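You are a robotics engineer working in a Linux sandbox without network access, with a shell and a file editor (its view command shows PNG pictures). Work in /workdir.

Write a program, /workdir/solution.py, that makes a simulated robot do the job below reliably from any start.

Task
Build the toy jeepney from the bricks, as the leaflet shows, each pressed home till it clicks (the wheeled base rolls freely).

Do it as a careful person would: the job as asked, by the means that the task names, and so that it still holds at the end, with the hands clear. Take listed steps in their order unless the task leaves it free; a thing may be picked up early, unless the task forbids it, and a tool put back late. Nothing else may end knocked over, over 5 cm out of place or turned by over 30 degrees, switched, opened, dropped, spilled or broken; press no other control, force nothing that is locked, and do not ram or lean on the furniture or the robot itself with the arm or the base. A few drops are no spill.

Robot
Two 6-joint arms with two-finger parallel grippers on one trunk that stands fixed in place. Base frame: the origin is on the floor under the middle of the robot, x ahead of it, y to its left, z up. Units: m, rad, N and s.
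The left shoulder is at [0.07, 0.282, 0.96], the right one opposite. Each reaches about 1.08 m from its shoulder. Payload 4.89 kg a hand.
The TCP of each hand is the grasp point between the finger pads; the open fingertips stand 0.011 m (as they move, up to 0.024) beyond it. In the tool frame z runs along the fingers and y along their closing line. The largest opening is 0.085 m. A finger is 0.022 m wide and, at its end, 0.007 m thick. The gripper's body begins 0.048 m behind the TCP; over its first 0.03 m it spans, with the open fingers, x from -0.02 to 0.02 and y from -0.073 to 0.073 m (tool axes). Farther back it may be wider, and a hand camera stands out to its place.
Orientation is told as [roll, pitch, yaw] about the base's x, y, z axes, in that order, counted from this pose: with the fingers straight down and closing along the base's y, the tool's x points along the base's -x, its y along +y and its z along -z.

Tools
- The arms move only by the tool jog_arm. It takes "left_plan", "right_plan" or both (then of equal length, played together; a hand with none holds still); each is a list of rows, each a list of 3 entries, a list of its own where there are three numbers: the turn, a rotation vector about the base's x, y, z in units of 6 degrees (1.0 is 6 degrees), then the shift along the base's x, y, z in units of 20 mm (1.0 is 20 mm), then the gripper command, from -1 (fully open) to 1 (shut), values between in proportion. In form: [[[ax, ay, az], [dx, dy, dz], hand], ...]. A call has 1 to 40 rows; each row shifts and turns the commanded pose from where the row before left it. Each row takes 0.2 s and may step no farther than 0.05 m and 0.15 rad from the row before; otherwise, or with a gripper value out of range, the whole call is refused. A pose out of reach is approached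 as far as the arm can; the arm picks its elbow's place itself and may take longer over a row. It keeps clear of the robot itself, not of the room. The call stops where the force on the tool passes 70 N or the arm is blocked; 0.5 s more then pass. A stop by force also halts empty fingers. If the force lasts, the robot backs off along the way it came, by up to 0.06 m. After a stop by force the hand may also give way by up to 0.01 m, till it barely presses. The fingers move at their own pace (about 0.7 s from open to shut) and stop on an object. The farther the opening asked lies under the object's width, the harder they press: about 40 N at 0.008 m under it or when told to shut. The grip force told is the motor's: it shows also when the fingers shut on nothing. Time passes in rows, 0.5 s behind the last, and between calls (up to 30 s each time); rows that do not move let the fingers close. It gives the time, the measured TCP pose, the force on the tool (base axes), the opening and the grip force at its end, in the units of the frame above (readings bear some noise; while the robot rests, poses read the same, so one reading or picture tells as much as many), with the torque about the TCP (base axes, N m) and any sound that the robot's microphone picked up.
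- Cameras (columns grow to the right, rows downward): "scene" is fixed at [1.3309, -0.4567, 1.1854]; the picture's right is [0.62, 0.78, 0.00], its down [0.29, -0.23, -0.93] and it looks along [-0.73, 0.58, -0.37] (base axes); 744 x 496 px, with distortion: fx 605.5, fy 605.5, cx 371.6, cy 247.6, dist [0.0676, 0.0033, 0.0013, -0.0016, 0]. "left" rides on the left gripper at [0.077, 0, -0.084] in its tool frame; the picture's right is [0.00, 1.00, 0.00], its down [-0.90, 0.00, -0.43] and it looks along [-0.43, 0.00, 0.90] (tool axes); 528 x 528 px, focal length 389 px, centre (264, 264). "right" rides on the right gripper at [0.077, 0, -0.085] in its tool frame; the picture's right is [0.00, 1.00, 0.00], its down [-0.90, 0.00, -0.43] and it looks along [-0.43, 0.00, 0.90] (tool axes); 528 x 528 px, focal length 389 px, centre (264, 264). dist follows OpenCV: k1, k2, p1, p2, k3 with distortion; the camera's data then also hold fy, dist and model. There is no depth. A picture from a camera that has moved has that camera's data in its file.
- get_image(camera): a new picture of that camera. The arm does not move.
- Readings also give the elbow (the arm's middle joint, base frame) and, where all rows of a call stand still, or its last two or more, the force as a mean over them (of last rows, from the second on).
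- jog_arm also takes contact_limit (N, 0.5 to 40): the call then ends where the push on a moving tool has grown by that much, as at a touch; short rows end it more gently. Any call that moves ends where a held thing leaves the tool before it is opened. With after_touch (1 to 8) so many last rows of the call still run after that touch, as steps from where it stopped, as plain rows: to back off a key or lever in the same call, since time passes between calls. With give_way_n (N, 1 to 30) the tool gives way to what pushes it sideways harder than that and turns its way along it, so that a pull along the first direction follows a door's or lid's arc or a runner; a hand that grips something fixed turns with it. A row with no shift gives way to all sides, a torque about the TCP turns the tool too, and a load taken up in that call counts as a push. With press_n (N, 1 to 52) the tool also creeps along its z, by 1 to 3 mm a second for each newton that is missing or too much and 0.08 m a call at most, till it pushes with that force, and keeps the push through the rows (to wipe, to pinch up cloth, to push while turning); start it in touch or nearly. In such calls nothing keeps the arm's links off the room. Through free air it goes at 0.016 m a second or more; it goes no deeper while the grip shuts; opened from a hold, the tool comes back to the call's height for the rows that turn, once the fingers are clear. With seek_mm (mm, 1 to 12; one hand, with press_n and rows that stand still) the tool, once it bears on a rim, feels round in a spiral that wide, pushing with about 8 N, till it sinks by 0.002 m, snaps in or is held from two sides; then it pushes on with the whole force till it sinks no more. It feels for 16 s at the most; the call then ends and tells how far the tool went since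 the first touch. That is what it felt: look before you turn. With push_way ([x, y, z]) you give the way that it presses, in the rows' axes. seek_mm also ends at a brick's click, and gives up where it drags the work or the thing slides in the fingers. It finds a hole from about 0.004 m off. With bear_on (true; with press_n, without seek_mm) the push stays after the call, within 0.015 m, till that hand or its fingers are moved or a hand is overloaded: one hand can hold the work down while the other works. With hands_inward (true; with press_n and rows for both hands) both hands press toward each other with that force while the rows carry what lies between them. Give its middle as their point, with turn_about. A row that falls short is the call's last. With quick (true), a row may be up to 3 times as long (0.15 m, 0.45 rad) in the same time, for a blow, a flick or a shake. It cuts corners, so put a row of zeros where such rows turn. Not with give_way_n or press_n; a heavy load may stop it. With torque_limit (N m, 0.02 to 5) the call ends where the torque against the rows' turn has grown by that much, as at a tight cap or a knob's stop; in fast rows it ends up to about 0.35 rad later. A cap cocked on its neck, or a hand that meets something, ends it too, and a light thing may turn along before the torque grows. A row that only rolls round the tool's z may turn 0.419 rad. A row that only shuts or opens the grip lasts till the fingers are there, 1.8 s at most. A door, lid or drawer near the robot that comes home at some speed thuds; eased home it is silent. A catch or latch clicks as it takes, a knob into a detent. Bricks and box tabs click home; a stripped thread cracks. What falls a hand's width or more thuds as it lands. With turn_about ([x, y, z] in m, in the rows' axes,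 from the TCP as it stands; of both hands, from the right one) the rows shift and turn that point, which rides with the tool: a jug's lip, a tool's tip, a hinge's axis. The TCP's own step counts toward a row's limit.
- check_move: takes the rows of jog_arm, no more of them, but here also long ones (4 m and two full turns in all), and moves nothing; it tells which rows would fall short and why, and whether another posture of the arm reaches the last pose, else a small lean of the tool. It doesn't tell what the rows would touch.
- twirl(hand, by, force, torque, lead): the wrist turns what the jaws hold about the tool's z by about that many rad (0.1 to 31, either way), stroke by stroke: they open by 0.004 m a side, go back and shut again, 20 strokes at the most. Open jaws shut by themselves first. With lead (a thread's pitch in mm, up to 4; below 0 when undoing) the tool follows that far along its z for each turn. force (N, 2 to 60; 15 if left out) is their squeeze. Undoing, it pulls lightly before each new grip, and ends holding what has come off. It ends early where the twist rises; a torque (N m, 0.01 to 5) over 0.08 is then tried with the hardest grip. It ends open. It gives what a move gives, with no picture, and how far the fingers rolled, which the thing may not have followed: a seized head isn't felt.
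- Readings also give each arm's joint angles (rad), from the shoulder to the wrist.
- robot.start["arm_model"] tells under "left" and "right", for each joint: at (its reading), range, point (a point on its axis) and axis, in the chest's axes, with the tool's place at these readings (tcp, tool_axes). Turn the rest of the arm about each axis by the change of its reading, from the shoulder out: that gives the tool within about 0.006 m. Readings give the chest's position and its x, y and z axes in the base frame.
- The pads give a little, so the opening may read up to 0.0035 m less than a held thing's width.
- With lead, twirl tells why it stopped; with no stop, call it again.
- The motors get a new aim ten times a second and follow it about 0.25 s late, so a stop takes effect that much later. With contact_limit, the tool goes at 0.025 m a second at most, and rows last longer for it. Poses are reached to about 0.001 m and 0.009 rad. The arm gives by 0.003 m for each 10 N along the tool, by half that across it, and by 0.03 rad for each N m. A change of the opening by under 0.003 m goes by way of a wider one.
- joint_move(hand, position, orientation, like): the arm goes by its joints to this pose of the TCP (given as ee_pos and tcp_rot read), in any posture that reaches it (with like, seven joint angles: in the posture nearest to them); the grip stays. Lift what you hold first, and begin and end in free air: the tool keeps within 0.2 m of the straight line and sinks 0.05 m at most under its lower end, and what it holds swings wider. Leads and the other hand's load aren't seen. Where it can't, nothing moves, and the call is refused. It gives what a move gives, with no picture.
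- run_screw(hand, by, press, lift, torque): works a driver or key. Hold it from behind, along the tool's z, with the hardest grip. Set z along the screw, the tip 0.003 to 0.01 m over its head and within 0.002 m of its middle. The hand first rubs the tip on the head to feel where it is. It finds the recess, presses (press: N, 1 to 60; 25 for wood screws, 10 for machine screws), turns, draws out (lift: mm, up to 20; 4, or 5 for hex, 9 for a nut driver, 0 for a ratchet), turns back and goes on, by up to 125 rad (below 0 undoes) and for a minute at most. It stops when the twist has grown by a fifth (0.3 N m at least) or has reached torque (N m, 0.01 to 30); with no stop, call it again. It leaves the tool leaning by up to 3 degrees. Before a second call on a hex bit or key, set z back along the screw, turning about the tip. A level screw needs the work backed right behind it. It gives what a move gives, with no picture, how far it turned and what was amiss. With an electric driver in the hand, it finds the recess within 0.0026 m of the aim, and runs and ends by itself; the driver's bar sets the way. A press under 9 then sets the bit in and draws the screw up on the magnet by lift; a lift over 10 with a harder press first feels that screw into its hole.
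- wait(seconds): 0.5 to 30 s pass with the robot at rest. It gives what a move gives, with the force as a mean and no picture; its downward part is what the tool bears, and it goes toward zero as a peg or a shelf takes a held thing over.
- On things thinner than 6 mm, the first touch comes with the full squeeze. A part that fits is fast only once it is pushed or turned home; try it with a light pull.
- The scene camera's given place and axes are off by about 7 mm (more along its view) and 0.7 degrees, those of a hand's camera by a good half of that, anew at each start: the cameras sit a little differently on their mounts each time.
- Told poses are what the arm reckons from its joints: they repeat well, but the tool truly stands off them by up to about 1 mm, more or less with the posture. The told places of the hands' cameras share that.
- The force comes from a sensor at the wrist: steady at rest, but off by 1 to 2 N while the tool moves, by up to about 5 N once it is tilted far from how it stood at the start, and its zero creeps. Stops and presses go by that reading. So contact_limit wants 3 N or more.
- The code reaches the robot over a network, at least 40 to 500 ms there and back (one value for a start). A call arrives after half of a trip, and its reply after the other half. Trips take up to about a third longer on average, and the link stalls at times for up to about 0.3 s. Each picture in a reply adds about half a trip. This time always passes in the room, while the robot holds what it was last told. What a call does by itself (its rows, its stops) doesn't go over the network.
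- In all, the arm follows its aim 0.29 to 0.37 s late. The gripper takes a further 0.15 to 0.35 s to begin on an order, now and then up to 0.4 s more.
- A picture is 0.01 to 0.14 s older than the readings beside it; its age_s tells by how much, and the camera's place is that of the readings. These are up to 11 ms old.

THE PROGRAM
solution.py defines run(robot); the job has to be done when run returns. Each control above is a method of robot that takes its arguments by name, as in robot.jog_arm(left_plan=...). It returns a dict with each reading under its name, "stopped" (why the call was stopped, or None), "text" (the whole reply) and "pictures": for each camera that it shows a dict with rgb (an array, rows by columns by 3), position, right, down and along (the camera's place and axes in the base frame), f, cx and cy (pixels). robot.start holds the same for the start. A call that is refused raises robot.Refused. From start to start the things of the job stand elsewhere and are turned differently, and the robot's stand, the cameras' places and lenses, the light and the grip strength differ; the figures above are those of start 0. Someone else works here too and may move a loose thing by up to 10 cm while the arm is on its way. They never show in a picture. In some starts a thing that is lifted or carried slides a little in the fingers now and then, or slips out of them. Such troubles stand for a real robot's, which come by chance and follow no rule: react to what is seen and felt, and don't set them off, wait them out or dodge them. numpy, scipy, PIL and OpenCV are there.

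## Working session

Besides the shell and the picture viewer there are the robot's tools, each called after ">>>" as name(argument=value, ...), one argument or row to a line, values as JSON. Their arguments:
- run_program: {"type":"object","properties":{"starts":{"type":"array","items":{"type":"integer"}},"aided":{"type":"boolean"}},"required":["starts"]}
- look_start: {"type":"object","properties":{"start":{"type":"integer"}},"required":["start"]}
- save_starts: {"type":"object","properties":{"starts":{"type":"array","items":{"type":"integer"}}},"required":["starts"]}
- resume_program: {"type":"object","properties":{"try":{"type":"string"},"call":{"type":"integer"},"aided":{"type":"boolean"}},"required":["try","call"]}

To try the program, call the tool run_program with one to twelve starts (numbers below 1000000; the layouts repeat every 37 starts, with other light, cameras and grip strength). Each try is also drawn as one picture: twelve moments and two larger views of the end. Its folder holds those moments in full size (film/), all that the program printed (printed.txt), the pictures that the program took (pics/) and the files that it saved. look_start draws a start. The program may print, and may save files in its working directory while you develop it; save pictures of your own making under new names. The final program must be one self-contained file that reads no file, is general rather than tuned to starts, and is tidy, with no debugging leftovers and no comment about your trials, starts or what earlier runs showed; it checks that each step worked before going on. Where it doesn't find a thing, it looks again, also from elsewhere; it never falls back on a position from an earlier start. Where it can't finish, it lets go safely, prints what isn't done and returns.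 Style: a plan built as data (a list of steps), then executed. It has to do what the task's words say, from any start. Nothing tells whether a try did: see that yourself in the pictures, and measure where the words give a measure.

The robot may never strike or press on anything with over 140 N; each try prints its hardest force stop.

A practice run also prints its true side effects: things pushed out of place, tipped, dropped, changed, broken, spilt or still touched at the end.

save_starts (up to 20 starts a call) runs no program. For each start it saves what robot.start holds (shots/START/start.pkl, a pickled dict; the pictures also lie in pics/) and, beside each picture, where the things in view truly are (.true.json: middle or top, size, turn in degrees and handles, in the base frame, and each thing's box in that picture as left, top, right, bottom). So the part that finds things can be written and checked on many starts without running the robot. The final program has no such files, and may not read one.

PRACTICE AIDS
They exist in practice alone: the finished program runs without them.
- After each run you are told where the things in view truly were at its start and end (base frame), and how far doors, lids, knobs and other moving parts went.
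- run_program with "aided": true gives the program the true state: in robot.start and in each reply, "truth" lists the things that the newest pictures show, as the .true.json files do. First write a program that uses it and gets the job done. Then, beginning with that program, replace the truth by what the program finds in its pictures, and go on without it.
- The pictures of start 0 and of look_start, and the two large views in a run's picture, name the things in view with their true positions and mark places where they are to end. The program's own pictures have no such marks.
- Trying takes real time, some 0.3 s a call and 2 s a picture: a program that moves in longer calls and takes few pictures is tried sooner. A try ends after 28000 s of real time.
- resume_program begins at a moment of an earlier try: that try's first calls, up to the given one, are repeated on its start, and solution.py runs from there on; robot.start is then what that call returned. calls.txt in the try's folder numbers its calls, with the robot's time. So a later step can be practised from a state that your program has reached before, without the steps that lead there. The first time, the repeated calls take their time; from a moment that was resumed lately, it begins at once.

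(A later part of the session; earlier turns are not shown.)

```bash
cd /workdir && cat src/80_build.py src/90_run.py src/60_plan.py
```

```text
# ---------------------------------------------------------------- building

# How far a body may be off what is believed of it, and the shifts and turns at which it is looked for again.
RESTING = (0.002, 0.002, 0.0003, 0.003, 0.003, 0.03), [(0.003, 0, 0, 0, 0, 0), (0, 0.003, 0, 0, 0, 0)]
ROLLING = (0.004, 0.004, 0.0005, 0.005, 0.005, 0.05), [(0.004, 0, 0, 0, 0, 0), (0, 0.003, 0, 0, 0, 0)]
PERCHED = (0.002, 0.002, 0.002, 0.05, 0.05, 0.05), [(0, 0, 0.003, 0, 0, 0), (0.003, 0, 0, 0, 0, 0)]
HELD = ((0.002, 0.0007, 0.002, 0.012, 0.05, 0.012),
        [(0.004, 0, 0, 0, 0, 0), (0, 0, 0.004, 0, 0, 0), (0, 0, 0, 0, 0.2, 0), (0, 0, 0, 0, 0.45, 0)])
TOUCH_N, PRESS_N = 4, 45
MOVES_PER_PART = 12


class Builder(Scout):
    """Carries out the moves, and checks each of them."""

    def __init__(self, robot):
        super().__init__(robot)
        self.done = []

    def follow_up(self, body, view, doubt, frame):
        """Renews the body's pose from the view; returns whether the view shows it there."""
        hiders = self.room.bodies + [hand.held for hand in self.hands if hand.held]
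        before = body.pose #D
        support = track(body, view, Belief(body.pose, doubt[0], frame), hiders, doubt[1])
        log("   track", view.number, body.shape.name.split()[-1], "%.2f" % support, mm(inverse(before) @ body.pose), against_truth(body, view) if support < GOOD_SUPPORT else "") #D
        return support > FAIR_SUPPORT

    def gauge(self, hand):
        """Measures how the held part sits in the fingers; returns the view."""
        body, view = hand.held, hand.picture()
        body.pose = view.tool @ hand.hold
        if not self.follow_up(body, view, HELD, view.tool):
            raise Trouble(f"the {body.shape.name} is not seen in the fingers")
        hand.hold = inverse(view.tool) @ body.pose
        return view

    def pick(self, move):
        hand, body = move.hand, move.body
        body.pose = move.start
        up = way_up(body.pose @ move.tool)
        self.travel(hand, shifted(body.pose @ move.tool, 0.045 * up), move.opening)
        if not self.follow_up(body, hand.picture(), RESTING, body.pose if tumble_rank(body.pose) == 0 else np.eye(4)):
            body.pose = move.start
            raise Trouble(f"the {body.shape.name} is no longer where it was")
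        move.start, T = body.pose, body.pose @ move.tool
        hand.line(shifted(T, 0.038 * up))
        if hand.line(T, 0.005, contact_limit=TOUCH_N + 1) and separation(hand.pose, T)[0] > 0.002:
            raise Trouble("the fingers met something on the way down")
        hand.rest(opening=0)
        log("  width %.1f of %.1f" % (hand.width * 1000, move.width * 1000), hand.read("finger_force")) #D
        if not -0.004 < hand.width - move.width < 0.002:
            raise Trouble(f"the fingers did not close on the {body.shape.name}")
        self.room.bodies.remove(body)
        hand.held, hand.hold, hand.held_width = body, inverse(move.tool), hand.width
        hand.rise(max(CARRY_Z - apply(body.pose, body.shape.corners)[:, 2].min(), 0.02))
        self.gauge(hand)

    def let_go(self, hand, spare):
        """Opens the fingers a little and draws them off the part, which is then a body of the room again."""
        body, hand.held = hand.held, None
        body.pose = hand.pose @ hand.hold
        self.room.bodies.append(body)
        hand.rest(opening=hand.held_width + spare)
        hand.line(shifted(hand.aim, 0.045 * way_up(hand.aim)), 0.015)

    def lower(self, hand, T):
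        """Brings the held part down from above T till it touches, and lets go."""
        if not hand.line(shifted(T, -0.012 * Z_AXIS), 0.004, contact_limit=TOUCH_N):
            hand.line(shifted(hand.aim, -0.02 * Z_AXIS), 0.004, contact_limit=TOUCH_N)
        log("  set down", mm(inverse(T) @ hand.pose)) #D
        self.let_go(hand, 0.008)

    def set_down(self, hand, goal):
        self.travel(hand, shifted(goal @ inverse(hand.hold), (CARRY_Z - MAT_Z) * Z_AXIS))
        with contextlib.suppress(Trouble):
            self.gauge(hand)
        hand.line(shifted(goal @ inverse(hand.hold), 0.04 * Z_AXIS))
        self.lower(hand, goal @ inverse(hand.hold))

    def offset(self, body, step):
        """How far the body is off its slot: sideways at most, and in height at most."""
        feet = corners_of((*-body.shape.size[:2] / 2, 0), (*body.shape.size[:2] / 2, 0)) * (body.shape is not ROUND)
        gaps = apply(inverse(self.car.pose @ step.slot) @ body.pose, feet) - feet
        log("  offset", mm(inverse(self.car.pose @ step.slot) @ body.pose), "side %.1f high %.1f" % (1000 * np.abs(gaps[:, :2]).max(), 1000 * gaps[:, 2].max())) #D
        return np.abs(gaps[:, :2]).max(), gaps[:, 2].max()

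    def sight(self, hand, step):
        """Measures the held part and the car in one picture, and makes sure that the hold still serves."""
        view = self.gauge(hand)
        if not self.follow_up(self.car, view, ROLLING, self.car.pose):
            raise Trouble("the car is no longer where it was")
        T = self.car.pose @ step.slot @ inverse(hand.hold)
        fingers = apply(T, finger_points(hand.width))
        if T[2, 2] > -0.93 or not self.room.arm_fits(hand, T) or self.room.body_gap(fingers) < -0.0015:
            raise Trouble(f"the {step.shape.name} sits badly in the fingers")
        return view

    def set_on(self, hand, step):
        """Sets the held part on its studs."""
        def over(height, away):
            return self.car.pose @ flat(*np.multiply(away, step.away), height) @ step.slot @ inverse(hand.hold)

        high = self.car.shape.size[2] + STUD_H + 0.016 - step.slot[2, 3]
        self.travel(hand, over(high, 0.003))
        self.sight(hand, step)
        hand.line(over(high - 0.006, 0.003))
        hand.line(over(0.0075, 0.002), 0.005, contact_limit=TOUCH_N)
        for away in (0.0002, 0.0007, 0.0012):
            lag = inverse(self.sight(hand, step).tool) @ hand.aim
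            hand.line(over(0.0065, away) @ lag)
            hand.line(over(-0.001, away) @ lag, 0.001, contact_limit=TOUCH_N)
            self.sight(hand, step)
            sideways, height = self.offset(hand.held, step)
            if hand.clicks or (sideways < 0.002 and height < 0.0052):
                return
            hand.rise(0.005)
        raise Trouble(f"the {step.shape.name} does not go onto its studs")

    def press(self, hand, force):
        """Presses straight down, harder and harder, till a click or up to this force."""
        clicks = hand.clicks
        for level in [*np.arange(9, force - 3, 9), force]:
            hand.rest(5, press_n=float(level), push_way=[0, 0, -1], bear_on=True)
            log("  press %.0f" % level, hand.force, hand.clicks) #D
            if hand.clicks > clicks:
                break
        hand.rest(2, press_n=float(level), push_way=[0, 0, -1])
        log("  eased", hand.read("ft_force"), hand.clicks) #D

    def press_with_tips(self, hand, step, tool):
        """Presses on the top of a part that sits on its studs, with the fingers shut."""
        T = self.car.pose @ step.slot @ tool
        T[2, 3] += step.shape.size[2] + STUD_H + tip_length(0) - tool[2, 3]
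        hand.line(shifted(T, 0.02 * Z_AXIS))
        hand.rest(opening=0)
        hand.line(shifted(T, -0.002 * Z_AXIS), 0.003, contact_limit=TOUCH_N)
        self.press(hand, PRESS_N)
        hand.rise(0.03)
        hand.rest(opening=0.06)

    def mount(self, move, step):
        """Takes the held part to its slot and presses it home."""
        hand, body = move.hand, move.body
        hand.clicks = 0
        self.set_on(hand, step)
        if not hand.clicks:
            self.press(hand, 0.6 * float(hand.read("finger_force")))
        self.let_go(hand, 0.005)
        for presses in range(4):
            view = hand.picture()
            if not (self.follow_up(self.car, view, ROLLING, self.car.pose)
                    and self.follow_up(body, view, PERCHED, body.pose)):
                break
            sideways, height = self.offset(body, step)
            if sideways < 0.002 and height < 0.0015 and (hand.clicks or presses == 3):
                self.room.bodies.remove(body)
                self.done.append(step)
                self.car.shape = car_shape(self.done)
                return
            if sideways > 0.003 or presses == 3:
                break
            self.press_with_tips(hand, step, move.tool)
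            body.pose = self.car.pose @ step.slot
        raise Trouble(f"the {step.shape.name} did not go home")

    def missing(self):
        """The shapes that are still needed and not known to lie anywhere."""
        needed = collections.Counter(step.shape for step in PLAN[len(self.done):])
        return list((needed - collections.Counter(body.shape for body in self.room.bodies)).elements())

    def obtain(self, shape, shunned):
        """A loose part of this shape that has just been seen from close by."""
        seen = []
        for _ in range(8):
            bodies = [body for body in self.room.bodies if body.shape.colour == shape.colour and body not in seen
                      and (body.shape is shape or body.score < SURE_SCORE + 0.1 or shape.colour == "green")]
            guess = min(bodies, default=None, key=lambda body: (
                body.shape is not shape, any(np.linalg.norm(body.middle - point) < 0.01 for point in shunned),
                np.linalg.norm(body.middle - self.car.middle)))
            body = guess and self.inspect(guess)
            if body and body.shape is shape:
                return body
            seen.append(body)
            if not guess or (not body and shape in self.missing()):
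                self.seek(shape, guess and guess.middle, self.missing())
        raise Trouble(f"no {shape.name} can be made out")

    def choose(self, body, step):
        """The next move for this step, or None."""
        planner, steps = Planner(self.room, self.hands, self.car), PLAN[len(self.done):]
        return (not planner.site_suits(self.car.pose, steps) and planner.for_car(steps)
                or step.shape is WINDOW and planner.for_later() or planner.for_part(body, step))

    def back_off(self, move):
        """Frees the hand after trouble: puts back what it holds, or looks for what it has lost."""
        hand, body = move.hand, move.body
        if hand.held and hand.width > hand.held_width - 0.004:
            with contextlib.suppress(Trouble):
                hand.rise(0.02)
                self.set_down(hand, move.start)
        if hand.held and hand.width > hand.held_width - 0.004:
            with contextlib.suppress(Trouble):
                self.lower(hand, shifted(hand.aim, (MAT_Z - (hand.aim @ hand.hold)[2, 3]) * Z_AXIS))
        hand.held, where = None, hand.pose[:3, 3]
        hand.rest(opening=max(hand.opening, hand.width + 0.005))
        hand.line(shifted(hand.aim, max(CARRY_Z + 0.03 - where[2], 0.03) * way_up(hand.aim)), 0.015)
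        self.find_car()
        if body not in self.room.bodies and body.shape is not self.car.shape:
            self.seek(body.shape, where, self.missing())

    def add(self, step):
        """Brings the step's part onto the car, by way of the mat where one grip won't do."""
        shunned, reason = [], ""
        for _ in range(MOVES_PER_PART):
            body = self.obtain(step.shape, shunned)
            move = self.choose(body, step)
            if move and move.body is self.car:
                self.find_car()
                move = self.choose(body, step)
            elif move and move.body is not body:
                self.inspect(move.body)
                move = self.choose(body, step)
            if not move:
                reason = f"no hand can take the {step.shape.name} to its place"
                log("TROUBLE", reason) #D
                if any(np.linalg.norm(body.middle - point) < 0.01 for point in shunned):
                    break
                shunned.append(body.middle)
                continue
            log("move", move.body.shape.name, move.hand.side, "direct" if move.goal is None else mm(move.goal), "tool tilt %.0f" % np.degrees(np.pi - tilt_of(move.start @ move.tool))) #D
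            try:
                self.pick(move)
                if move.goal is None:
                    self.mount(move, step)
                    return
                self.set_down(move.hand, move.goal)
                if move.body is self.car:
                    self.find_car()
            except Trouble as trouble:
                reason = str(trouble)
                log("TROUBLE", reason) #D
                self.back_off(move)
        raise Trouble(reason)


def run(robot):
    builder = Builder(robot)
    builder.survey()
    save_room(builder) #D
    for step in PLAN:
        log("STEP", PLAN.index(step), step.shape.name) #D
        builder.add(step)
    for hand in builder.hands:
        builder.park(hand)
# ---------------------------------------------------------------- the leaflet's plan

@dataclass(frozen=True)
class Grip:
    """How a part is held while it is pressed on, in the part's own axes."""
    heading: float
    width: float
    tip_height: float
    aside: float = 0.0

    def tools(self):
        """The tool's pose on the part, with the camera on the one side and on the other."""
        position = (0, self.aside, self.tip_height + tip_length(self.width))
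        return [hand_down(position, self.heading + flip) for flip in (0, np.pi)]


def by_ends(shape, tip_height=0.007, aside=0.0):
    return Grip(np.pi / 2, shape.size[0], tip_height, aside)


def by_sides(shape, tip_height=0.007):
    return Grip(0.0, shape.size[1], tip_height)


BY_STUDS = Grip(0.0, PITCH + 2 * STUD_R, PLATE_H + 0.0003)


@dataclass(frozen=True)
class Step:
    """One part: the studs it covers, its height over the deck, its grips, and the way away from its neighbour."""
    shape: Shape
    columns: tuple
    rows: tuple
    level: float
    grips: tuple
    away: tuple = (0, 0)

    @property
    def slot(self):
        crosswise = np.ptp(self.rows) > np.ptp(self.columns)
        return flat((np.mean(self.columns) - 3.5) * PITCH, (np.mean(self.rows) - 1.5) * PITCH,
                    DECK_H + self.level, crosswise * np.pi / 2)


# Columns run from the rear (0) to the front (7), rows from the right (0) to the left (3).
ROOF = 3 * BRICK_H + PLATE_H
PLAN = [
    Step(RED_LONG, (0, 3), (0, 1), 0, (by_ends(RED_LONG), by_sides(RED_LONG))),
    Step(RED_LONG, (0, 3), (2, 3), 0, (by_ends(RED_LONG),), away=(0, 1)),
    Step(BLUE_LONG, (4, 5), (0, 3), 0, (by_ends(BLUE_LONG),), away=(1, 0)),
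    Step(GREEN_SQUARE, (6, 7), (1, 2), 0, (by_sides(GREEN_SQUARE),), away=(1, 0)),
    Step(ROUND, (7, 7), (0, 0), 0, (by_ends(ROUND, aside=-0.005),), away=(0, -1)),
    Step(ROUND, (7, 7), (3, 3), 0, (by_ends(ROUND, aside=0.005),), away=(0, 1)),
    Step(SLOPE, (6, 7), (1, 2), BRICK_H, (by_sides(SLOPE),)),
    Step(WINDOW, (0, 3), (0, 0), BRICK_H, (by_ends(WINDOW, 0.014),)),
    Step(WINDOW, (0, 3), (3, 3), BRICK_H, (by_ends(WINDOW, 0.014),)),
    Step(WINDOW, (5, 5), (0, 3), BRICK_H, (by_ends(WINDOW, 0.014),), away=(-1, 0)),
    Step(PLATE, (0, 5), (0, 1), 3 * BRICK_H, (BY_STUDS,)),
    Step(PLATE, (0, 5), (2, 3), 3 * BRICK_H, (BY_STUDS,), away=(0, 1)),
    Step(ORANGE_SQUARE, (1, 2), (1, 2), ROOF, (by_sides(ORANGE_SQUARE), by_ends(ORANGE_SQUARE))),
    Step(RED_SHORT, (5, 5), (1, 2), ROOF, (by_ends(RED_SHORT),)),
]


def car_shape(steps):
    """The base with the parts of these steps on it."""
    members = [(BASE, np.eye(4))] + [(step.shape, step.slot) for step in steps]
    height = max(T[2, 3] + shape.size[2] for shape, T in members)
    car = Shape("jeepney", " ".join(dict.fromkeys(shape.colour for shape, _ in members)), (*BASE.size[:2], height), 1)
    for shape, T in members:
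        car.add_shape(shape, T)
    car.members = members
    return car


FINISHED = car_shape(PLAN)
```

```bash
cd /workdir && cat src/25_fit.py src/30_room.py src/40_arm.py src/45_hand.py
```

```text
# ---------------------------------------------------------------- fitting shapes to pictures

MOUNT_SPREADS = np.array([0.005, 0.005, 0.005, 0.01, 0.01, 0.01])


def hidden_by(planes, points, eye):
    """Which points have one of the convex solids between them and eye."""
    hidden = np.zeros(len(points), bool)
    at_eye = planes[..., :3] @ eye + planes[..., 3] + 0.0002
    for faces, far in zip(planes, at_eye):
        near = points @ faces[:, :3].T + faces[:, 3] + 0.0002
        crossing = near / np.where(near == far, 1e-12, near - far)
        enter = np.where(near > 0, np.where(far < 0, crossing, 2), 0).max(axis=1)
        leave = np.where((near <= 0) & (far > 0), crossing, 1).min(axis=1)
        hidden |= enter < leave
    return hidden


class Sighting:
    """The edge points of a body that one view shows, and where the picture has them."""

    def __init__(self, body, view, hiders=(), fine=True):
        self.body, self.view = body, view
        eye = apply(inverse(body.pose), view.camera[:3, 3])
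        points, tangents, is_fine = body.shape.edges_from(eye)
        self.scale = view.focal / np.linalg.norm(eye - body.shape.middle)
        pixels = view.project(apply(body.pose, points))
        keep = view.lookup(view.free, pixels)[1] & (pixels.min(axis=1) > 3) & (pixels.max(axis=1) < len(view.free) - 4)
        if not fine:
            keep &= ~is_fine
        keep[keep] = ~hidden_by(body.shape.planes, points[keep], eye)
        for other in hiders:
            if keep.any() and view.may_hide(other, body):
                local = inverse(other.pose)
                keep[keep] = ~hidden_by(other.shape.planes, apply(local @ body.pose, points[keep]),
                                        apply(local, view.camera[:3, 3]))
        self.points, self.tangents, self.fine = points[keep], tangents[keep], is_fine[keep]

    def place(self):
        world = apply(self.body.pose, self.points)
        self.pixels = self.view.project(world)
        along = unit(self.view.project(world + 1e-4 * self.tangents @ self.body.pose[:3, :3].T) - self.pixels)
        self.normals = np.c_[along[:, 1], -along[:, 0]]

    def keep(self, which):
        self.points, self.tangents, self.fine = self.points[which], self.tangents[which], self.fine[which]
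        self.place()

    def profile(self, image, offsets):
        """The image across each edge point, averaged a little along the edge."""
        along = np.c_[-self.normals[:, 1], self.normals[:, 0]]
        where = self.pixels[:, None] + offsets[:, None] * self.normals[:, None]
        return sum(cv2.remap(image, (where + k * along[:, None]).astype(np.float32), None, cv2.INTER_LINEAR,
                             borderMode=cv2.BORDER_REPLICATE) for k in (-1, 0, 1)) / 3

    def pick(self, response, offsets, reach):
        """Takes the best peak of each row as the place of that edge point."""
        peak = np.zeros_like(response, bool)
        peak[:, 1:-1] = (response[:, 1:-1] >= response[:, :-2]) & (response[:, 1:-1] > response[:, 2:])
        merit = peak * response * np.exp(-0.5 * (offsets / reach) ** 2)
        best, row = np.clip(merit.argmax(axis=1), 1, len(offsets) - 2), np.arange(len(response))
        left, top, right = (response[row, best + k] for k in (-1, 0, 1))
        shift = np.clip(0.5 * (left - right) / np.minimum(left - 2 * top + right, -1e-9), -1, 1)
        self.offsets = offsets[best] + shift * (offsets[1] - offsets[0])
        self.targets = self.pixels + self.offsets[:, None] * self.normals
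        self.weights = np.where(merit.max(axis=1) > 0, np.clip(top, 0, 1), 0)

    def match_outline(self, reach):
        """Matches the body's outline with the border of its colour."""
        self.place()
        if len(self.points):
            mask = self.view.outline([apply(self.body.pose, corners) for corners in self.body.shape.hulls])
            before, after = self.profile(mask.astype(np.float32), np.array([-2.0, 2.0])).T
            on_outline = np.abs(before - after) > 0.6
            self.keep(on_outline)
            self.normals *= np.sign(before - after)[on_outline, None]
        if not len(self.points):
            return False
        width = int(np.clip(0.003 * self.scale, 3, 8))
        offsets = np.arange(-round(1.5 * reach) - width, round(1.5 * reach) + width + 1.0)
        colour = self.profile(self.view.colour(self.body.shape.colour), offsets)
        step = ndimage.correlate1d(colour, np.r_[np.ones(width), 0, -np.ones(width)] / (2 * width), axis=1)
        self.pick(step[:, width:-width], offsets[width:-width], reach)
        return True

    def match_edges(self, reach):
        """Matches each edge point with the nearest strong change of colour."""
        self.place()
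        if not len(self.points):
            return False
        offsets = np.arange(-np.ceil(2 * reach) - 1, np.ceil(2 * reach) + 1.1, 0.5)
        colours = self.profile(self.view.smooth, offsets)
        change = np.linalg.norm(colours[:, 2:] - colours[:, :-2], axis=2)
        contrast = change / (0.12 * np.linalg.norm(colours, axis=2).mean(axis=1, keepdims=True) + 6)
        self.pick(contrast, offsets[1:-1], reach)
        return True

    def equations(self, tolerance):
        """Weighted misfits in pixels, and their slopes for a move of the body and of the camera."""
        camera, world = self.view.camera, apply(self.body.pose, self.points)
        local = apply(inverse(camera), world)
        misfit = np.sum((self.targets - self.view.project(world)) * self.normals, axis=1)
        slope = np.c_[self.normals, -np.sum(self.normals * local[:, :2], axis=1) / local[:, 2]]
        slope *= self.view.focal / local[:, 2:]
        outer = slope @ camera[:3, :3].T
        weight = np.sqrt(self.weights / (1 + (misfit / tolerance) ** 2) ** 2)[:, None] / (3 * tolerance)
        return (weight[:, 0] * misfit, weight * np.c_[outer, np.cross(world - self.body.middle, outer)],
                -weight * np.c_[slope, np.cross(local, slope)])


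@dataclass
class Belief:
    """What is known of a body's pose beforehand: spreads of shift and turn along the axes of frame."""
    pose: np.ndarray
    spreads: tuple
    frame: np.ndarray = field(default_factory=lambda: np.eye(4))

    def equations(self, body):
        axes = np.kron(np.eye(2), self.frame[:3, :3].T) / np.array(self.spreads)[:, None]
        gap = np.r_[apply(self.pose, body.shape.middle) - body.middle, rotvec_of(self.pose @ inverse(body.pose))]
        return axes @ gap, axes


def nudge(body, twist):
    middle = body.middle
    body.pose = turned(body.pose, twist[3:])
    body.pose = shifted(body.pose, middle + twist[:3] - body.middle)


def fit(beliefs, views, stages, hiders=(), hands=()):
    """Moves bodies, and the camera mounts of hands, till the bodies lie on the pictures.

    beliefs maps each body to its Belief; a stage is ("outline" or "edges", reach in metres).
    """
    slot = {thing: np.arange(6) + 6 * k for k, thing in enumerate([*beliefs, *hands])}
    for how, reach in stages:
        sightings = []
        for body, view in itertools.product(beliefs, views):
            if view.shows(body):
                seen = Sighting(body, view, hiders, fine=how == "edges" and view.is_close(body))
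                pixels = max(reach * seen.scale, 1.0)
                if seen.match_outline(pixels) if how == "outline" else seen.match_edges(pixels):
                    sightings.append((seen, pixels))
        for share in (0.8, 0.5, 0.35):
            terms = [(slot[body], *belief.equations(body)) for body, belief in beliefs.items()]
            terms += [(slot[hand], -np.r_[hand.mount[:3, 3], rotvec_of(hand.mount)] / MOUNT_SPREADS,
                       np.diag(1 / MOUNT_SPREADS)) for hand in hands]
            for seen, pixels in sightings:
                misfit, by_body, by_mount = seen.equations(share * pixels)
                if seen.view.hand in hands:
                    terms.append((np.r_[slot[seen.body], slot[seen.view.hand]], misfit, np.c_[by_body, by_mount]))
                else:
                    terms.append((slot[seen.body], misfit, by_body))
            stiffness, pull = np.zeros((6 * len(slot),) * 2), np.zeros(6 * len(slot))
            for where, misfit, slopes in terms:
                stiffness[np.ix_(where, where)] += slopes.T @ slopes
                pull[where] += slopes.T @ misfit
            step = np.linalg.solve(stiffness, pull)
            for body in beliefs:
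                nudge(body, step[slot[body]])
            for hand in hands:
                hand.mount = hand.mount @ pose(*step[slot[hand]].reshape(2, 3))
# ---------------------------------------------------------------- mat and leaflet

LEAFLET_WIDTH, LEAFLET_LENGTH, LEAFLET_LEAN = 0.42, 0.305, np.radians(30)
LEAFLET_FACE = pose(rotvec=(np.pi / 2 - LEAFLET_LEAN, 0, 0))


def rectangle_rim(half_x, half_y, inset, count=14):
    """Points along a rectangle's four sides, set in from them by inset."""
    t = np.linspace(-0.9, 0.9, count)
    one, zero = np.ones(count), np.zeros(count)
    sides = [np.c_[t * half_x, s * (half_y - inset) * one, zero] for s in (1, -1)]
    return np.vstack(sides + [np.c_[s * (half_x - inset) * one, t * half_y, zero] for s in (1, -1)])


def best_outline(views, feature, rim, centre, spans, steps):
    """The (x, y, yaw) near centre where feature is higher just inside the rim than just outside."""
    centre, spans, steps = (np.array(a, float) for a in (centre, spans, steps))
    images = [feature(view) for view in views]
    for _ in range(3):
        axes = [c + np.arange(-span, span + 1e-9, step) for c, span, step in zip(centre, spans, steps)]
        shifts = np.stack(np.meshgrid(axes[0], axes[1], [0.0]), -1).reshape(-1, 1, 3)
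        best = (-np.inf, None)
        for yaw in axes[2]:
            inner, outer = (apply(flat(0, 0, TABLE_Z, yaw), rim(s * max(0.7 * steps[0], 0.003))) + shifts
                            for s in (1, -1))
            total, count = 0, 0
            for view, image in zip(views, images):
                (a, seen_a), (b, seen_b) = (view.lookup(image, view.project(p)) for p in (inner, outer))
                total = total + np.clip(a - b, -0.3, 1) * (seen_a & seen_b)
                count = count + (seen_a & seen_b)
            scores = (total / (count + 0.5)).mean(axis=1)
            if scores.max() > best[0]:
                best = (scores.max(), np.append(shifts[scores.argmax(), 0, :2], yaw))
        centre, spans, steps = best[1], 1.5 * steps, steps / 2.5
    return best[0], flat(centre[0], centre[1], TABLE_Z, centre[2])


def find_mat(views):
    """The beige mat is less red than the wood all round it."""
    def rim(inset):
        return rectangle_rim(*MAT_SIZE[:2] / 2, inset) + [0, 0, MAT_SIZE[2]]

    def paleness(view):
        return cv2.blur(view.log[..., 1] - view.log[..., 0], (3, 3)) / 0.12

    return best_outline(views, paleness, rim, (0.70, 0.05, 0), (0.24, 0.32, np.pi / 2), (0.016, 0.016, 0.06))


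def colour_of_mat(views, mat):
    grid = np.stack(np.meshgrid(np.linspace(-0.29, 0.29, 40), np.linspace(-0.14, 0.14, 20), [MAT_SIZE[2]]), -1)
    samples = [view.lookup(view.log, view.project(apply(mat, grid))) for view in views]
    return np.median(np.vstack([colours[seen] for colours, seen in samples]), axis=0)


def find_leaflet(views, mat):
    """The leaflet leans back from one long side of the mat; its pose is that of its lower edge."""
    def rim(inset):
        points = rectangle_rim(LEAFLET_WIDTH / 2, LEAFLET_LENGTH / 2, inset)
        return apply(LEAFLET_FACE, points + [0, LEAFLET_LENGTH / 2, 0])

    def whiteness(view):
        return cv2.blur(view.log[..., 2] - view.log[..., 0], (3, 3)) / 0.35

    sides = [mat @ flat(0, 0, 0, turn) @ flat(0, MAT_SIZE[1] / 2 + 0.03) for turn in (0, np.pi)]
    return max((best_outline(views, whiteness, rim, (*T[:2, 3], yaw_of(T)), (0.14, 0.14, 0.15), (0.014, 0.014, 0.05))
                for T in sides), key=lambda found: found[0])


# ---------------------------------------------------------------- arms

DOWN = pose(rotvec=(0, np.pi, 0))
UPPER_ARM, FOREARM, WRIST_SIDE, WRIST_LINK, HAND_LENGTH = 0.425, 0.392, 0.134, 0.100, 0.242
MAX_OPENING = 0.085
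MAX_STRETCH, MAX_ROLL = 0.811, 3.03


def hand_down(position, yaw=0.0):
    return flat(*position, yaw) @ DOWN


def tip_length(opening):
    """How far the fingertips stand beyond the TCP: they swing forward as they close."""
    return np.sqrt(0.0575 ** 2 - (opening / 2 - 0.0055) ** 2) - 0.033


def finger_boxes(opening):
    """The fingers as boxes (low corner, high corner) in the tool frame."""
    tip, boxes = tip_length(opening), []
    for width, thick, near, far in ((0.011, 0.007, 0.0, 0.007), (0.011, 0.0135, 0.006, 0.038),
                                    (0.015, 0.030, 0.038, 0.058)):
        for side in (1, -1):
            y = sorted((side * opening / 2, side * (opening / 2 + thick)))
            boxes.append(((-width, y[0], tip - far), (width, y[1], tip - near)))
    return boxes


BODY_BOXES = [((-0.020, -0.073, -0.093), (0.020, 0.073, -0.046)),
              ((-0.058, -0.038, -0.130), (0.040, 0.038, -0.082)),
              ((0.040, -0.020, -0.122), (0.103, 0.020, -0.080))]


def box_surface(low, high, spacing):
    axes = [np.linspace(a, b, int(np.ceil((b - a) / spacing)) + 1) for a, b in zip(low, high)]
    grid = np.stack(np.meshgrid(*axes), -1).reshape(-1, 3)
    return grid[(np.isclose(grid, low) | np.isclose(grid, high)).any(axis=1)]


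BODY_POINTS = np.vstack([box_surface(*box, 0.02) for box in BODY_BOXES])


@functools.lru_cache(256)
def finger_points(opening):
    return np.vstack([box_surface(*box, spacing) for box, spacing in
                      zip(finger_boxes(opening), (0.004, 0.004, 0.007, 0.007, 0.011, 0.011))])


class Kinematics:
    """Closed-form posture of one arm (elbow up) for a pose of its tool."""

    def __init__(self, start, side):
        self.sign = 1 if side == "left" else -1
        self.origin = np.add(start["chest position"], start["arm_model"][side]["point"][0])

    def solve(self, T):
        """Whether T is reached, the arm's stretch, the wrist's roll, and balls round the links."""
        z = T[:3, 2]
        wrist = T[:3, 3] - HAND_LENGTH * z - self.origin
        radius = max(np.hypot(*wrist[:2]), WRIST_SIDE + 1e-6)
        heading = np.arctan2(wrist[1], wrist[0]) + self.sign * np.arcsin(WRIST_SIDE / radius)
        out = np.array([np.cos(heading), np.sin(heading), 0])
        across = np.array([-out[1], out[0], 0])
        link = unit(np.cross(z, across))
        knuckle = wrist - WRIST_LINK * link
        reach, height = knuckle @ out, knuckle[2]
        stretch = np.hypot(reach, height)
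        roll = np.arctan2(link @ T[:3, 1], -link @ T[:3, 0])
        reached = 0.30 < stretch < MAX_STRETCH and abs(z @ across) < 0.9 and abs(roll) < MAX_ROLL
        lift = np.arccos(np.clip((UPPER_ARM ** 2 + stretch ** 2 - FOREARM ** 2)
                                 / (2 * UPPER_ARM * stretch), -1, 1)) + np.arctan2(height, reach)
        elbow = UPPER_ARM * (np.cos(lift) * out + [0, 0, np.sin(lift)])
        forearm_end = reach * out + [0, 0, height]
        links = ((elbow, forearm_end, 0.055), (forearm_end, knuckle, 0.065), (knuckle, wrist, 0.062),
                 (wrist, wrist + 0.12 * z, 0.046))
        balls = np.array([[*(self.origin + a + t * (b - a)), r]
                          for a, b, r in links for t in np.linspace(0.2, 1, 5)])
        return reached, stretch, roll, balls

    def path(self, a, b, step=0.04, turn=0.13):
        """Poses on the straight line from a to b; the wrist rolls the way its range allows."""
        roll_a, roll_b = self.solve(a)[2], self.solve(b)[2]
        swing = turn_between(a[:3, 2], b[:3, 2])
        count = max(1, int(np.ceil(np.linalg.norm(b[:3, 3] - a[:3, 3]) / step)))
        while True:
            poses = [a]
            for t in np.arange(1, count) / count:
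                T = shifted(turned(a, t * swing), t * (b[:3, 3] - a[:3, 3]))
                roll = wrap(roll_a + t * (roll_b - roll_a) - self.solve(T)[2])
                poses.append(T @ pose(rotvec=(0, 0, roll)))
            poses.append(b)
            widest = max(np.linalg.norm(rotvec_of(q @ p.T)) for p, q in itertools.pairwise(
                T[:3, :3] for T in poses))
            if widest <= turn or count > 200:
                return poses[1:]
            count = max(count + 1, int(count * widest / turn))


class Hand:
    """One arm with its gripper and camera; keeps track of the pose it was last told."""

    def __init__(self, robot, side):
        self.robot, self.side = robot, side
        self.arm = Kinematics(robot.start, side)
        self.reading = robot.start
        self.aim = self.pose
        self.opening = MAX_OPENING
        self.told_mount = inverse(self.pose) @ camera_pose(robot.start["pictures"][side])
        self.mount = np.eye(4)
        self.doubt = 0.005
        self.mat_colour = None
        self.clicks = 0
        self.held = self.hold = self.held_width = None

    def read(self, name):
        return np.array(self.reading[f"{self.side}_{name}"], float)

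    @property
    def pose(self):
        T = pose(self.read("ee_pos"))
        T[:3, :3] = Rotation.from_euler("xyz", self.read("tcp_rot")).as_matrix()
        return T @ DOWN

    @property
    def width(self):
        return float(self.read("gripper_width"))

    @property
    def force(self):
        has_mean = f"{self.side}_mean force" in self.reading
        return self.read("mean force" if has_mean else "ft_force")

    @property
    def load(self):
        """Points on the held body, in the tool frame."""
        return apply(self.hold, self.held.shape.points[::3]) if self.held else np.zeros((0, 3))

    def listen(self, reply):
        self.clicks += sum(line.count("click") for line in reply.get("text", "").splitlines() if line.startswith("heard"))
        return reply

    def follow(self, poses, opening=None, **options):
        """Takes the tool through the poses, one a row; returns why it stopped short, or None."""
        if opening is not None:
            self.opening = float(np.clip(opening, 0, MAX_OPENING))
        grip = 1 - 2 * self.opening / MAX_OPENING
        for first in range(0, len(poses), 40):
            chain = [self.aim] + list(poses[first:first + 40])
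            rows = [[(rotvec_of(b @ inverse(a)) / np.radians(6)).tolist(),
                     ((b[:3, 3] - a[:3, 3]) / 0.02).tolist(), grip] for a, b in itertools.pairwise(chain)]
            self.reading = self.listen(self.robot.jog_arm(**{f"{self.side}_plan": rows}, **options))
            stopped = self.reading["stopped"]
            self.aim = self.pose if stopped else chain[-1]
            heard(self, options) #D
            if self.held and (self.width < self.held_width - 0.004 or "left the tool" in (stopped or "")):
                raise Trouble(f"the {self.held.shape.name} slipped")
            if stopped:
                return stopped
        shift, turn = separation(self.aim, self.pose)
        if shift > 0.0015 or turn > 0.015 or "press_n" in options:
            self.aim = self.pose
        return None

    def line(self, T, step=0.04, **options):
        return self.follow(self.arm.path(self.aim, T, step) + [T], **options)

    def rise(self, height, step=0.02, **options):
        return self.line(shifted(self.aim, height * Z_AXIS), step, **options)

    def rest(self, rows=1, **options):
        return self.follow([self.aim] * rows, **options)

    def picture(self):
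        return View(self, self.listen(self.robot.get_image(camera=self.side))["pictures"][self.side])
```

```bash
cd /workdir && cat src/50_space.py src/55_find.py
```

```text
# ---------------------------------------------------------------- free space

CAMERA_ON_TOOL = np.array([[0, -0.903, -0.430, 0.077], [1, 0, 0, 0], [0, -0.430, 0.903, -0.0835], [0, 0, 0, 1]])


class Room:
    """What the hands have to keep clear of: table, mat, leaflet and the bodies on the table."""

    def __init__(self, mat, leaflet):
        self.mat, self.leaflet = mat, leaflet
        self.mat_box = (mat @ pose((0, 0, MAT_SIZE[2] / 2)), MAT_SIZE / 2)
        self.leaflet_box = (leaflet @ LEAFLET_FACE @ pose((0, LEAFLET_LENGTH / 2 - 0.05, -0.1)),
                            np.array([LEAFLET_WIDTH / 2, LEAFLET_LENGTH / 2 + 0.05, 0.1]))
        self.leaflet_corners = apply(leaflet @ LEAFLET_FACE, corners_of(
            (-LEAFLET_WIDTH / 2 - 0.01, -0.008, -0.005), (LEAFLET_WIDTH / 2 + 0.01, LEAFLET_LENGTH + 0.01, 0.005)))
        self.bodies = []

    @contextlib.contextmanager
    def supposing(self, gone, added=()):
        """Lets the room be without some of its bodies, and with others, for a while."""
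        bodies = self.bodies
        self.bodies = [body for body in bodies if body not in gone] + list(added)
        try:
            yield
        finally:
            self.bodies = bodies

    def mat_margin(self, points):
        """How far inside the mat's outline the points lie."""
        return (MAT_SIZE[:2] / 2 - np.abs(apply(inverse(self.mat), points)[..., :2])).min(axis=-1)

    def ground(self, point):
        return MAT_Z if self.mat_margin(point) > 0 else TABLE_Z

    def floors(self, point):
        """The planes that a part at this point may rest on; at the mat's edge it may lean outward."""
        floors = [pose((*point[:2], self.ground(point)))]
        if abs(self.mat_margin(point)) < 0.022:
            inward = unit(np.array([self.mat_margin(point + 0.001 * axis) - self.mat_margin(point) for axis in np.eye(3)]))
            floors.append(pose((*point[:2], (MAT_Z + TABLE_Z) / 2), 0.3 * np.cross(inward, Z_AXIS)))
        return floors

    def misfit(self, body):
        """How far the body floats over the ground or is sunk into it."""
        corners = apply(body.pose, body.shape.corners)
        least, most = ((corners[:, 2] - np.where(self.mat_margin(corners) > edge, MAT_Z, TABLE_Z)).min()
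                       for edge in (-0.005, 0.005))
        return max(least, -most, 0)

    def may_hold_part(self, point):
        """Whether the point lies near the mat and not in or behind the leaflet."""
        return self.mat_margin(point) > -0.16 and box_distance(point, *self.leaflet_box) > 0.004

    def ground_gap(self, points):
        return min(points[:, 2].min() - TABLE_Z, box_distance(points, *self.mat_box).min())

    def body_gap(self, points, ignore=()):
        gap, low, high = 1.0, points.min(axis=0) - 0.03, points.max(axis=0) + 0.03
        for body in self.bodies:
            radius = np.linalg.norm(body.shape.size) / 2 + 0.01
            if body not in ignore and np.all((body.middle > low - radius) & (body.middle < high + radius)):
                near = points[np.linalg.norm(points - body.middle, axis=1) < radius + 0.03]
                if len(near):
                    gap = min(gap, *(box_distance(near, *box).min() for box in body.boxes))
        return min(gap, 0.03)

    def arm_fits(self, hand, T, margin=0.0):
        """Whether the arm reaches T with its links and the gripper's body in the clear."""
        reached, _, _, balls = hand.arm.solve(T)
        centres, radii = balls[:, :3], balls[:, 3] + margin
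        if not reached or (centres[:, 2] - radii).min() < MAT_Z + 0.008:
            return False
        low = (centres[:, 2] - radii).min()
        boxes = [box for body in self.bodies if 2 * body.middle[2] - TABLE_Z + 0.02 > low for box in body.boxes]
        if any((box_distance(centres, *box) - radii).min() < 0.008 for box in [self.leaflet_box, *boxes]):
            return False
        points = apply(T, BODY_POINTS)
        return min(box_distance(points, *self.leaflet_box).min() - 0.006, self.ground_gap(points),
                   self.body_gap(points)) > 0.005 + margin

    def gap(self, points, ignore=()):
        """The least distance of the points from anything."""
        return min(self.ground_gap(points), self.body_gap(points, ignore),
                   box_distance(points, *self.leaflet_box).min() - 0.004)

    def passable(self, hand, poses, points, gap=0.012):
        return all(self.arm_fits(hand, T) and self.gap(apply(T, points)) > gap for T in poses)

    def route(self, hand, start, goal, points, step=0.04):
        """Poses from start to goal that keep the arm and these points of the tool clear, or None."""
        refuge = apply(self.leaflet, (0, -0.2, 0))
        for height, retreat in ((0, 0), (0.80, 0), (0.83, 0), (0.86, 0), (0.89, 0), (0.92, 0), (0.92, 0.3), (1.0, 0.6), (1.1, 0.6)):
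            stops = [start]
            for T in (start, goal) if height else ():
                home = hand.arm.origin + 0.6 * unit(refuge - hand.arm.origin)
                shift = retreat * (home - T[:3, 3]) * [1, 1, 0] + max(height - T[2, 3], 0) * Z_AXIS
                if np.linalg.norm(shift) > 0.005:
                    stops.append(shifted(T, shift))
            legs = list(itertools.pairwise(stops + [goal]))
            least = min(0.012, *(self.gap(apply(T, points)) - 0.001 for T in (start, goal)))
            if all(self.passable(hand, hand.arm.path(a, b, 0.015, 0.15), points, least) for a, b in legs):
                return [T for a, b in legs for T in hand.arm.path(a, b, step) + [b] * (b is not goal)]
        return None

    def viewpoints(self, hand, target, distance, opening=MAX_OPENING):
        """Tool poses from which the hand's camera looks at the target, as (pose, direction of sight)."""
        fingers = finger_points(opening)
        outward = np.arctan2(*(target - hand.arm.origin)[1::-1])
        for lean, turn in itertools.product((0.4, 0.7, 0.95), np.arange(-2.4, 2.5, 0.6)):
            T = hand_down((0, 0, 0), outward + turn) @ pose(rotvec=(0, 0.33 - lean, 0))
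            sight = T[:3, :3] @ unit(CAMERA_ON_TOOL[:3, :3] @ [0, -0.11, 1])
            T[:3, 3] = target - distance * sight - T[:3, :3] @ CAMERA_ON_TOOL[:3, 3]
            if self.passable(hand, [T], fingers, 0.02):
                yield T, sight


# ---------------------------------------------------------------- finding the parts

COARSE = (("outline", 0.008), ("outline", 0.004), ("outline", 0.003))
FINE = (("outline", 0.002), ("edges", 0.0015), ("edges", 0.001), ("edges", 0.0007))
LEVEL = (0.02, 0.02, 0.0003, 0.002, 0.002, 0.5)
STIFF = (0.02, 0.02, 0.002, 0.08, 0.08, 0.5)
LOOSE = (0.01, 0.01, 0.005, 0.3, 0.3, 0.3)
FAIR_SCORE, SURE_SCORE = 1.1, 1.35
FAIR_SUPPORT, GOOD_SUPPORT = 0.45, 0.7


def evidence(view, colour, room, known):
    """The view's map of a colour, blank where the fingers, the leaflet or known bodies account for the picture."""
    image = view.colour(colour) * view.free
    if set(colour.split()) & set(GREY_LIGHTNESS):
        image[(view.outline([room.leaflet_corners]) > 0) & (image > 0)] = 0
    known = [member for body in known for member in body.members]
    for other in {body.shape.colour for body in known}:
        covered = view.outline([apply(body.pose, corners) for body in known for corners in body.shape.hulls
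                                if body.shape.colour == other and view.shows(body, 150)])
        image[(cv2.dilate(covered, np.ones((5, 5))) > 0) & (view.colour(other) > -0.3)] = 0
    return image


def overlap(body, images):
    """The share of the body's outline and of the colour round it that the two have in common."""
    common = differing = 0
    for view, image in images.items():
        if view.shows(body):
            scale = view.focal / np.linalg.norm(body.middle - view.camera[:3, 3])
            rim = int(0.008 * scale)
            pixels = view.project(apply(body.pose, body.shape.corners))
            (left, top), (right, bottom) = np.clip([pixels.min(axis=0) - rim, pixels.max(axis=0) + rim + 1],
                                                   0, len(image)).astype(int)
            if right > left and bottom > top:
                patch = image[top:bottom, left:right]
                mask = view.outline([apply(body.pose, c) for c in body.shape.hulls])[top:bottom, left:right]
                inside = patch[mask > 0]
                around = patch[cv2.dilate(mask, np.ones((2 * rim + 1,) * 2)) > mask]
                common += inside.clip(0).sum() / scale
                differing += (around.clip(0).sum() - inside.clip(None, 0).sum()) / scale
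    return common / (common + differing + 1e-3)


def edge_support(body, views, hiders):
    """For each visible edge point of the body, how well it lies on an edge in the picture."""
    support = [np.zeros(1)]
    for view in views:
        if view.shows(body):
            seen = Sighting(body, view, hiders, fine=view.is_close(body))
            reach = max(0.0006 * seen.scale, 1.0)
            if seen.match_edges(reach):
                support.append(seen.weights * np.exp(-0.5 * (seen.offsets / reach) ** 2))
    return np.concatenate(support)


def track(body, view, belief, hiders, twists):
    """Follows a body that may have shifted by about one of the twists; returns how well it then lies on the picture."""
    hiders = [other for other in hiders if other is not body]

    def attempt(twist, stages):
        trial = Body(body.shape, belief.pose)
        nudge(trial, (np.reshape(twist, (2, 3)) @ belief.frame[:3, :3].T).ravel())
        fit({trial: Belief(trial.pose, belief.spreads, belief.frame)}, [view], stages, hiders)
        trial.score = edge_support(trial, [view], hiders).mean()
        return trial

    best = attempt(np.zeros(6), FINE[1:])
    if best.score < GOOD_SUPPORT:
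        trials = [attempt(sign * np.array(twist), stages) for twist in twists for sign in (1, -1)
                  for stages in (FINE[1:], COARSE + FINE)]
        best = max([best] + [trial for trial in trials if trial.score > best.score + 0.04], key=lambda b: b.score)
    body.pose = best.pose
    return best.score


def spots(images, size, low, high):
    """Places in the box from low to high where the views agree on a blob of this size, best first."""
    step = 0.004
    grid = np.stack(np.meshgrid(*map(np.arange, low, high, (step, step, 0.008)), indexing="ij"), -1)
    total, count = np.zeros(grid.shape[:3]), np.zeros(grid.shape[:3])
    for view, image in images.items():
        value, seen = view.lookup(image, view.project(grid))
        total += seen * np.where(value > 0, np.sqrt(value.clip(0)), value / 2)
        count += seen & (value != 0)
    votes = (total / (count + 0.7)).clip(0) ** 2
    blob = [ndimage.gaussian_filter(votes, (k * size / step, k * size / step, 0.5), mode="nearest") for k in (1, 2.5)]
    blob = blob[0] - 0.8 * blob[1]
    peaks = np.argwhere((blob == ndimage.maximum_filter(blob, (7, 7, 99))) & (blob > 0.03))
    for i, j, k in sorted(peaks, key=lambda peak: -blob[tuple(peak)]):
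        layer = ndimage.gaussian_filter(votes[..., k], 1)
        regions = ndimage.label(layer > 0.4 * layer[i, j])[0]
        cells = grid[..., k, :][regions == regions[i, j]]
        yield cells[np.linalg.norm(cells - grid[i, j, k], axis=1) < 0.1].mean(axis=0), grid[i, j, k]


def resting_poses(shape):
    """The ways the shape can lie, each as a list of its turns about the vertical."""
    tumbles = [(0, 0, 0)]
    if BASE.colour not in shape.colour:
        tumbles += [(2, 0, 0), (1, 0, 0)] + [(0, 1, 0)] * (shape.turns < 4) + [(-1, 0, 0), (0, -1, 0)] * (shape.turns < 2)
    for tumble in tumbles:
        span = 2 * np.pi / (1 if 1 in np.abs(tumble) else shape.turns)
        rest = pose(rotvec=np.multiply(tumble, np.pi / 2)) @ pose(-shape.middle)
        rest[2, 3] -= apply(rest, shape.corners)[:, 2].min()
        yield [flat(0, 0, 0, yaw) @ rest for yaw in np.arange(0, span - 0.01, np.pi / 10)]


def refine(body, images, room, known):
    """Fits all six freedoms of the body, lays it level if that is how it rests, and rates the result."""
    fit({body: Belief(body.pose, LOOSE)}, images, FINE, known)
    if body.shape is ROUND and tilt_of(body.pose) > 0.7:
        body.pose = body.pose @ flat(0, 0, 0, np.arctan2(body.pose[2, 1], body.pose[2, 0]))
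    lean = lean_of(body.pose)
    level = Body(body.shape, body.pose)
    nudge(level, np.r_[0, 0, 0, lean])
    corners = apply(level.pose, body.shape.corners)
    margins = room.mat_margin(corners)
    gap = (MAT_Z if margins.max() > 0.003 else TABLE_Z) - corners[:, 2].min()
    astride = margins.min() < 0.003 and margins.max() > -0.003
    if np.linalg.norm(lean) < (0.04 if astride else 0.2) and abs(gap) < (0.002 if astride else 0.006):
        body.pose = shifted(level.pose, gap * Z_AXIS)
        fit({body: Belief(body.pose, LEVEL)}, images, FINE[1:], known)
    support = edge_support(body, images, known)
    body.score = overlap(body, images) + support.mean()
    return body.score + 0.25 * np.log(len(support)) + 0.05 * body.pose[2, 2] - min(40 * room.misfit(body), 0.25)


def shortlist(bodies, count, spread):
    """The best few upright and the best few tumbled guesses for each shape."""
    bodies = sorted(bodies, key=lambda body: -body.score)
    groups = {}
    for body in bodies:
        if body.score >= bodies[0].score - spread:
            groups.setdefault((body.shape, body.pose[2, 2] > 0.7), []).append(body)
    return [body for group in groups.values() for body in group[:count]]


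def identify(places, shapes, images, room, known):
    """The shape and pose that best explain the blob at these places."""
    images = dict(sorted(((view, image) for view, image in images.items()
                          if view.lookup(view.free, view.project(places[0]))[1]),
                         key=lambda item: np.linalg.norm(item[0].camera[:3, 3] - places[0]))[:4])
    sight = sum(unit(places[0] - view.camera[:3, 3]) for view in images) - 1e-3 * Z_AXIS

    def toward(spot, point):
        """The level shift that takes the point onto the line of sight through the spot."""
        return spot + sight * (point[2] - spot[2]) / sight[2] - point

    def rated(shape, T):
        return Body(shape, T, overlap(Body(shape, T), images) + 0.04 * T[2, 2])

    guesses = []
    for spot in places[:1 + (np.linalg.norm(places[0] - places[-1]) > 0.008)]:
        low = spot * [1, 1, 0] + (MAT_Z + 0.01) * Z_AXIS
        floors = room.floors(low + toward(spot, low)) if spot[2] < 0.77 else [pose(spot - 0.01 * Z_AXIS)]
        for floor, shape in itertools.product(floors, shapes):
            for turns in resting_poses(shape):
                bodies = [rated(shape, shifted(floor @ T, toward(spot, apply(floor @ T, shape.middle)))) for T in turns]
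                scores = np.array([body.score for body in bodies])
                peaks = np.flatnonzero(scores == ndimage.maximum_filter1d(scores, 3, mode="wrap"))
                guesses += [bodies[k] for k in peaks[np.argsort(-scores[peaks])[:4]]]
    fitted = []
    for body in shortlist(guesses, 7, 0.3):
        fit({body: Belief(body.pose, STIFF)}, images, COARSE, known)
        fitted.append(max((rated(body.shape, body.pose @ pose((hop, 0, 0))) for hop in (0, PITCH, -PITCH)),
                          key=lambda body: body.score))
    best = max(shortlist(fitted, 4, 0.15), key=lambda body: refine(body, images, room, known))
    refine(best, images, room, known)
    return best


def detect(views, wanted, room, low, high):
    """Adds to the room what the views show, in the box from low to high, in the colours of the wanted shapes."""
    found = []
    for colour in dict.fromkeys(shape.colour for shape in wanted):
        shapes = [shape for shape in dict.fromkeys(SHAPES + wanted) if shape.colour == colour]
        size = min(np.sqrt(shape.size[0] * shape.size[1]) for shape in shapes) / 3
        count = sum(shape.colour == colour for shape in wanted)
        sure, tried = 0, []
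        while sure < count and len(tried) < count + 4:
            images = {view: evidence(view, colour, room, room.bodies) for view in views}
            places = next((places for places in spots(images, size, low, high) if room.may_hold_part(places[0])
                           and all(np.linalg.norm(places[1] - other) > 0.012 for other in tried)), None)
            if places is None:
                break
            tried.append(places[1])
            body = identify(places, shapes, images, room, room.bodies)
            if body.score > FAIR_SCORE and all(np.linalg.norm(body.middle - b.middle) > 0.012 for b in room.bodies):
                found.append(body)
                room.bodies.append(body)
                sure += body.score > SURE_SCORE
    return found
```

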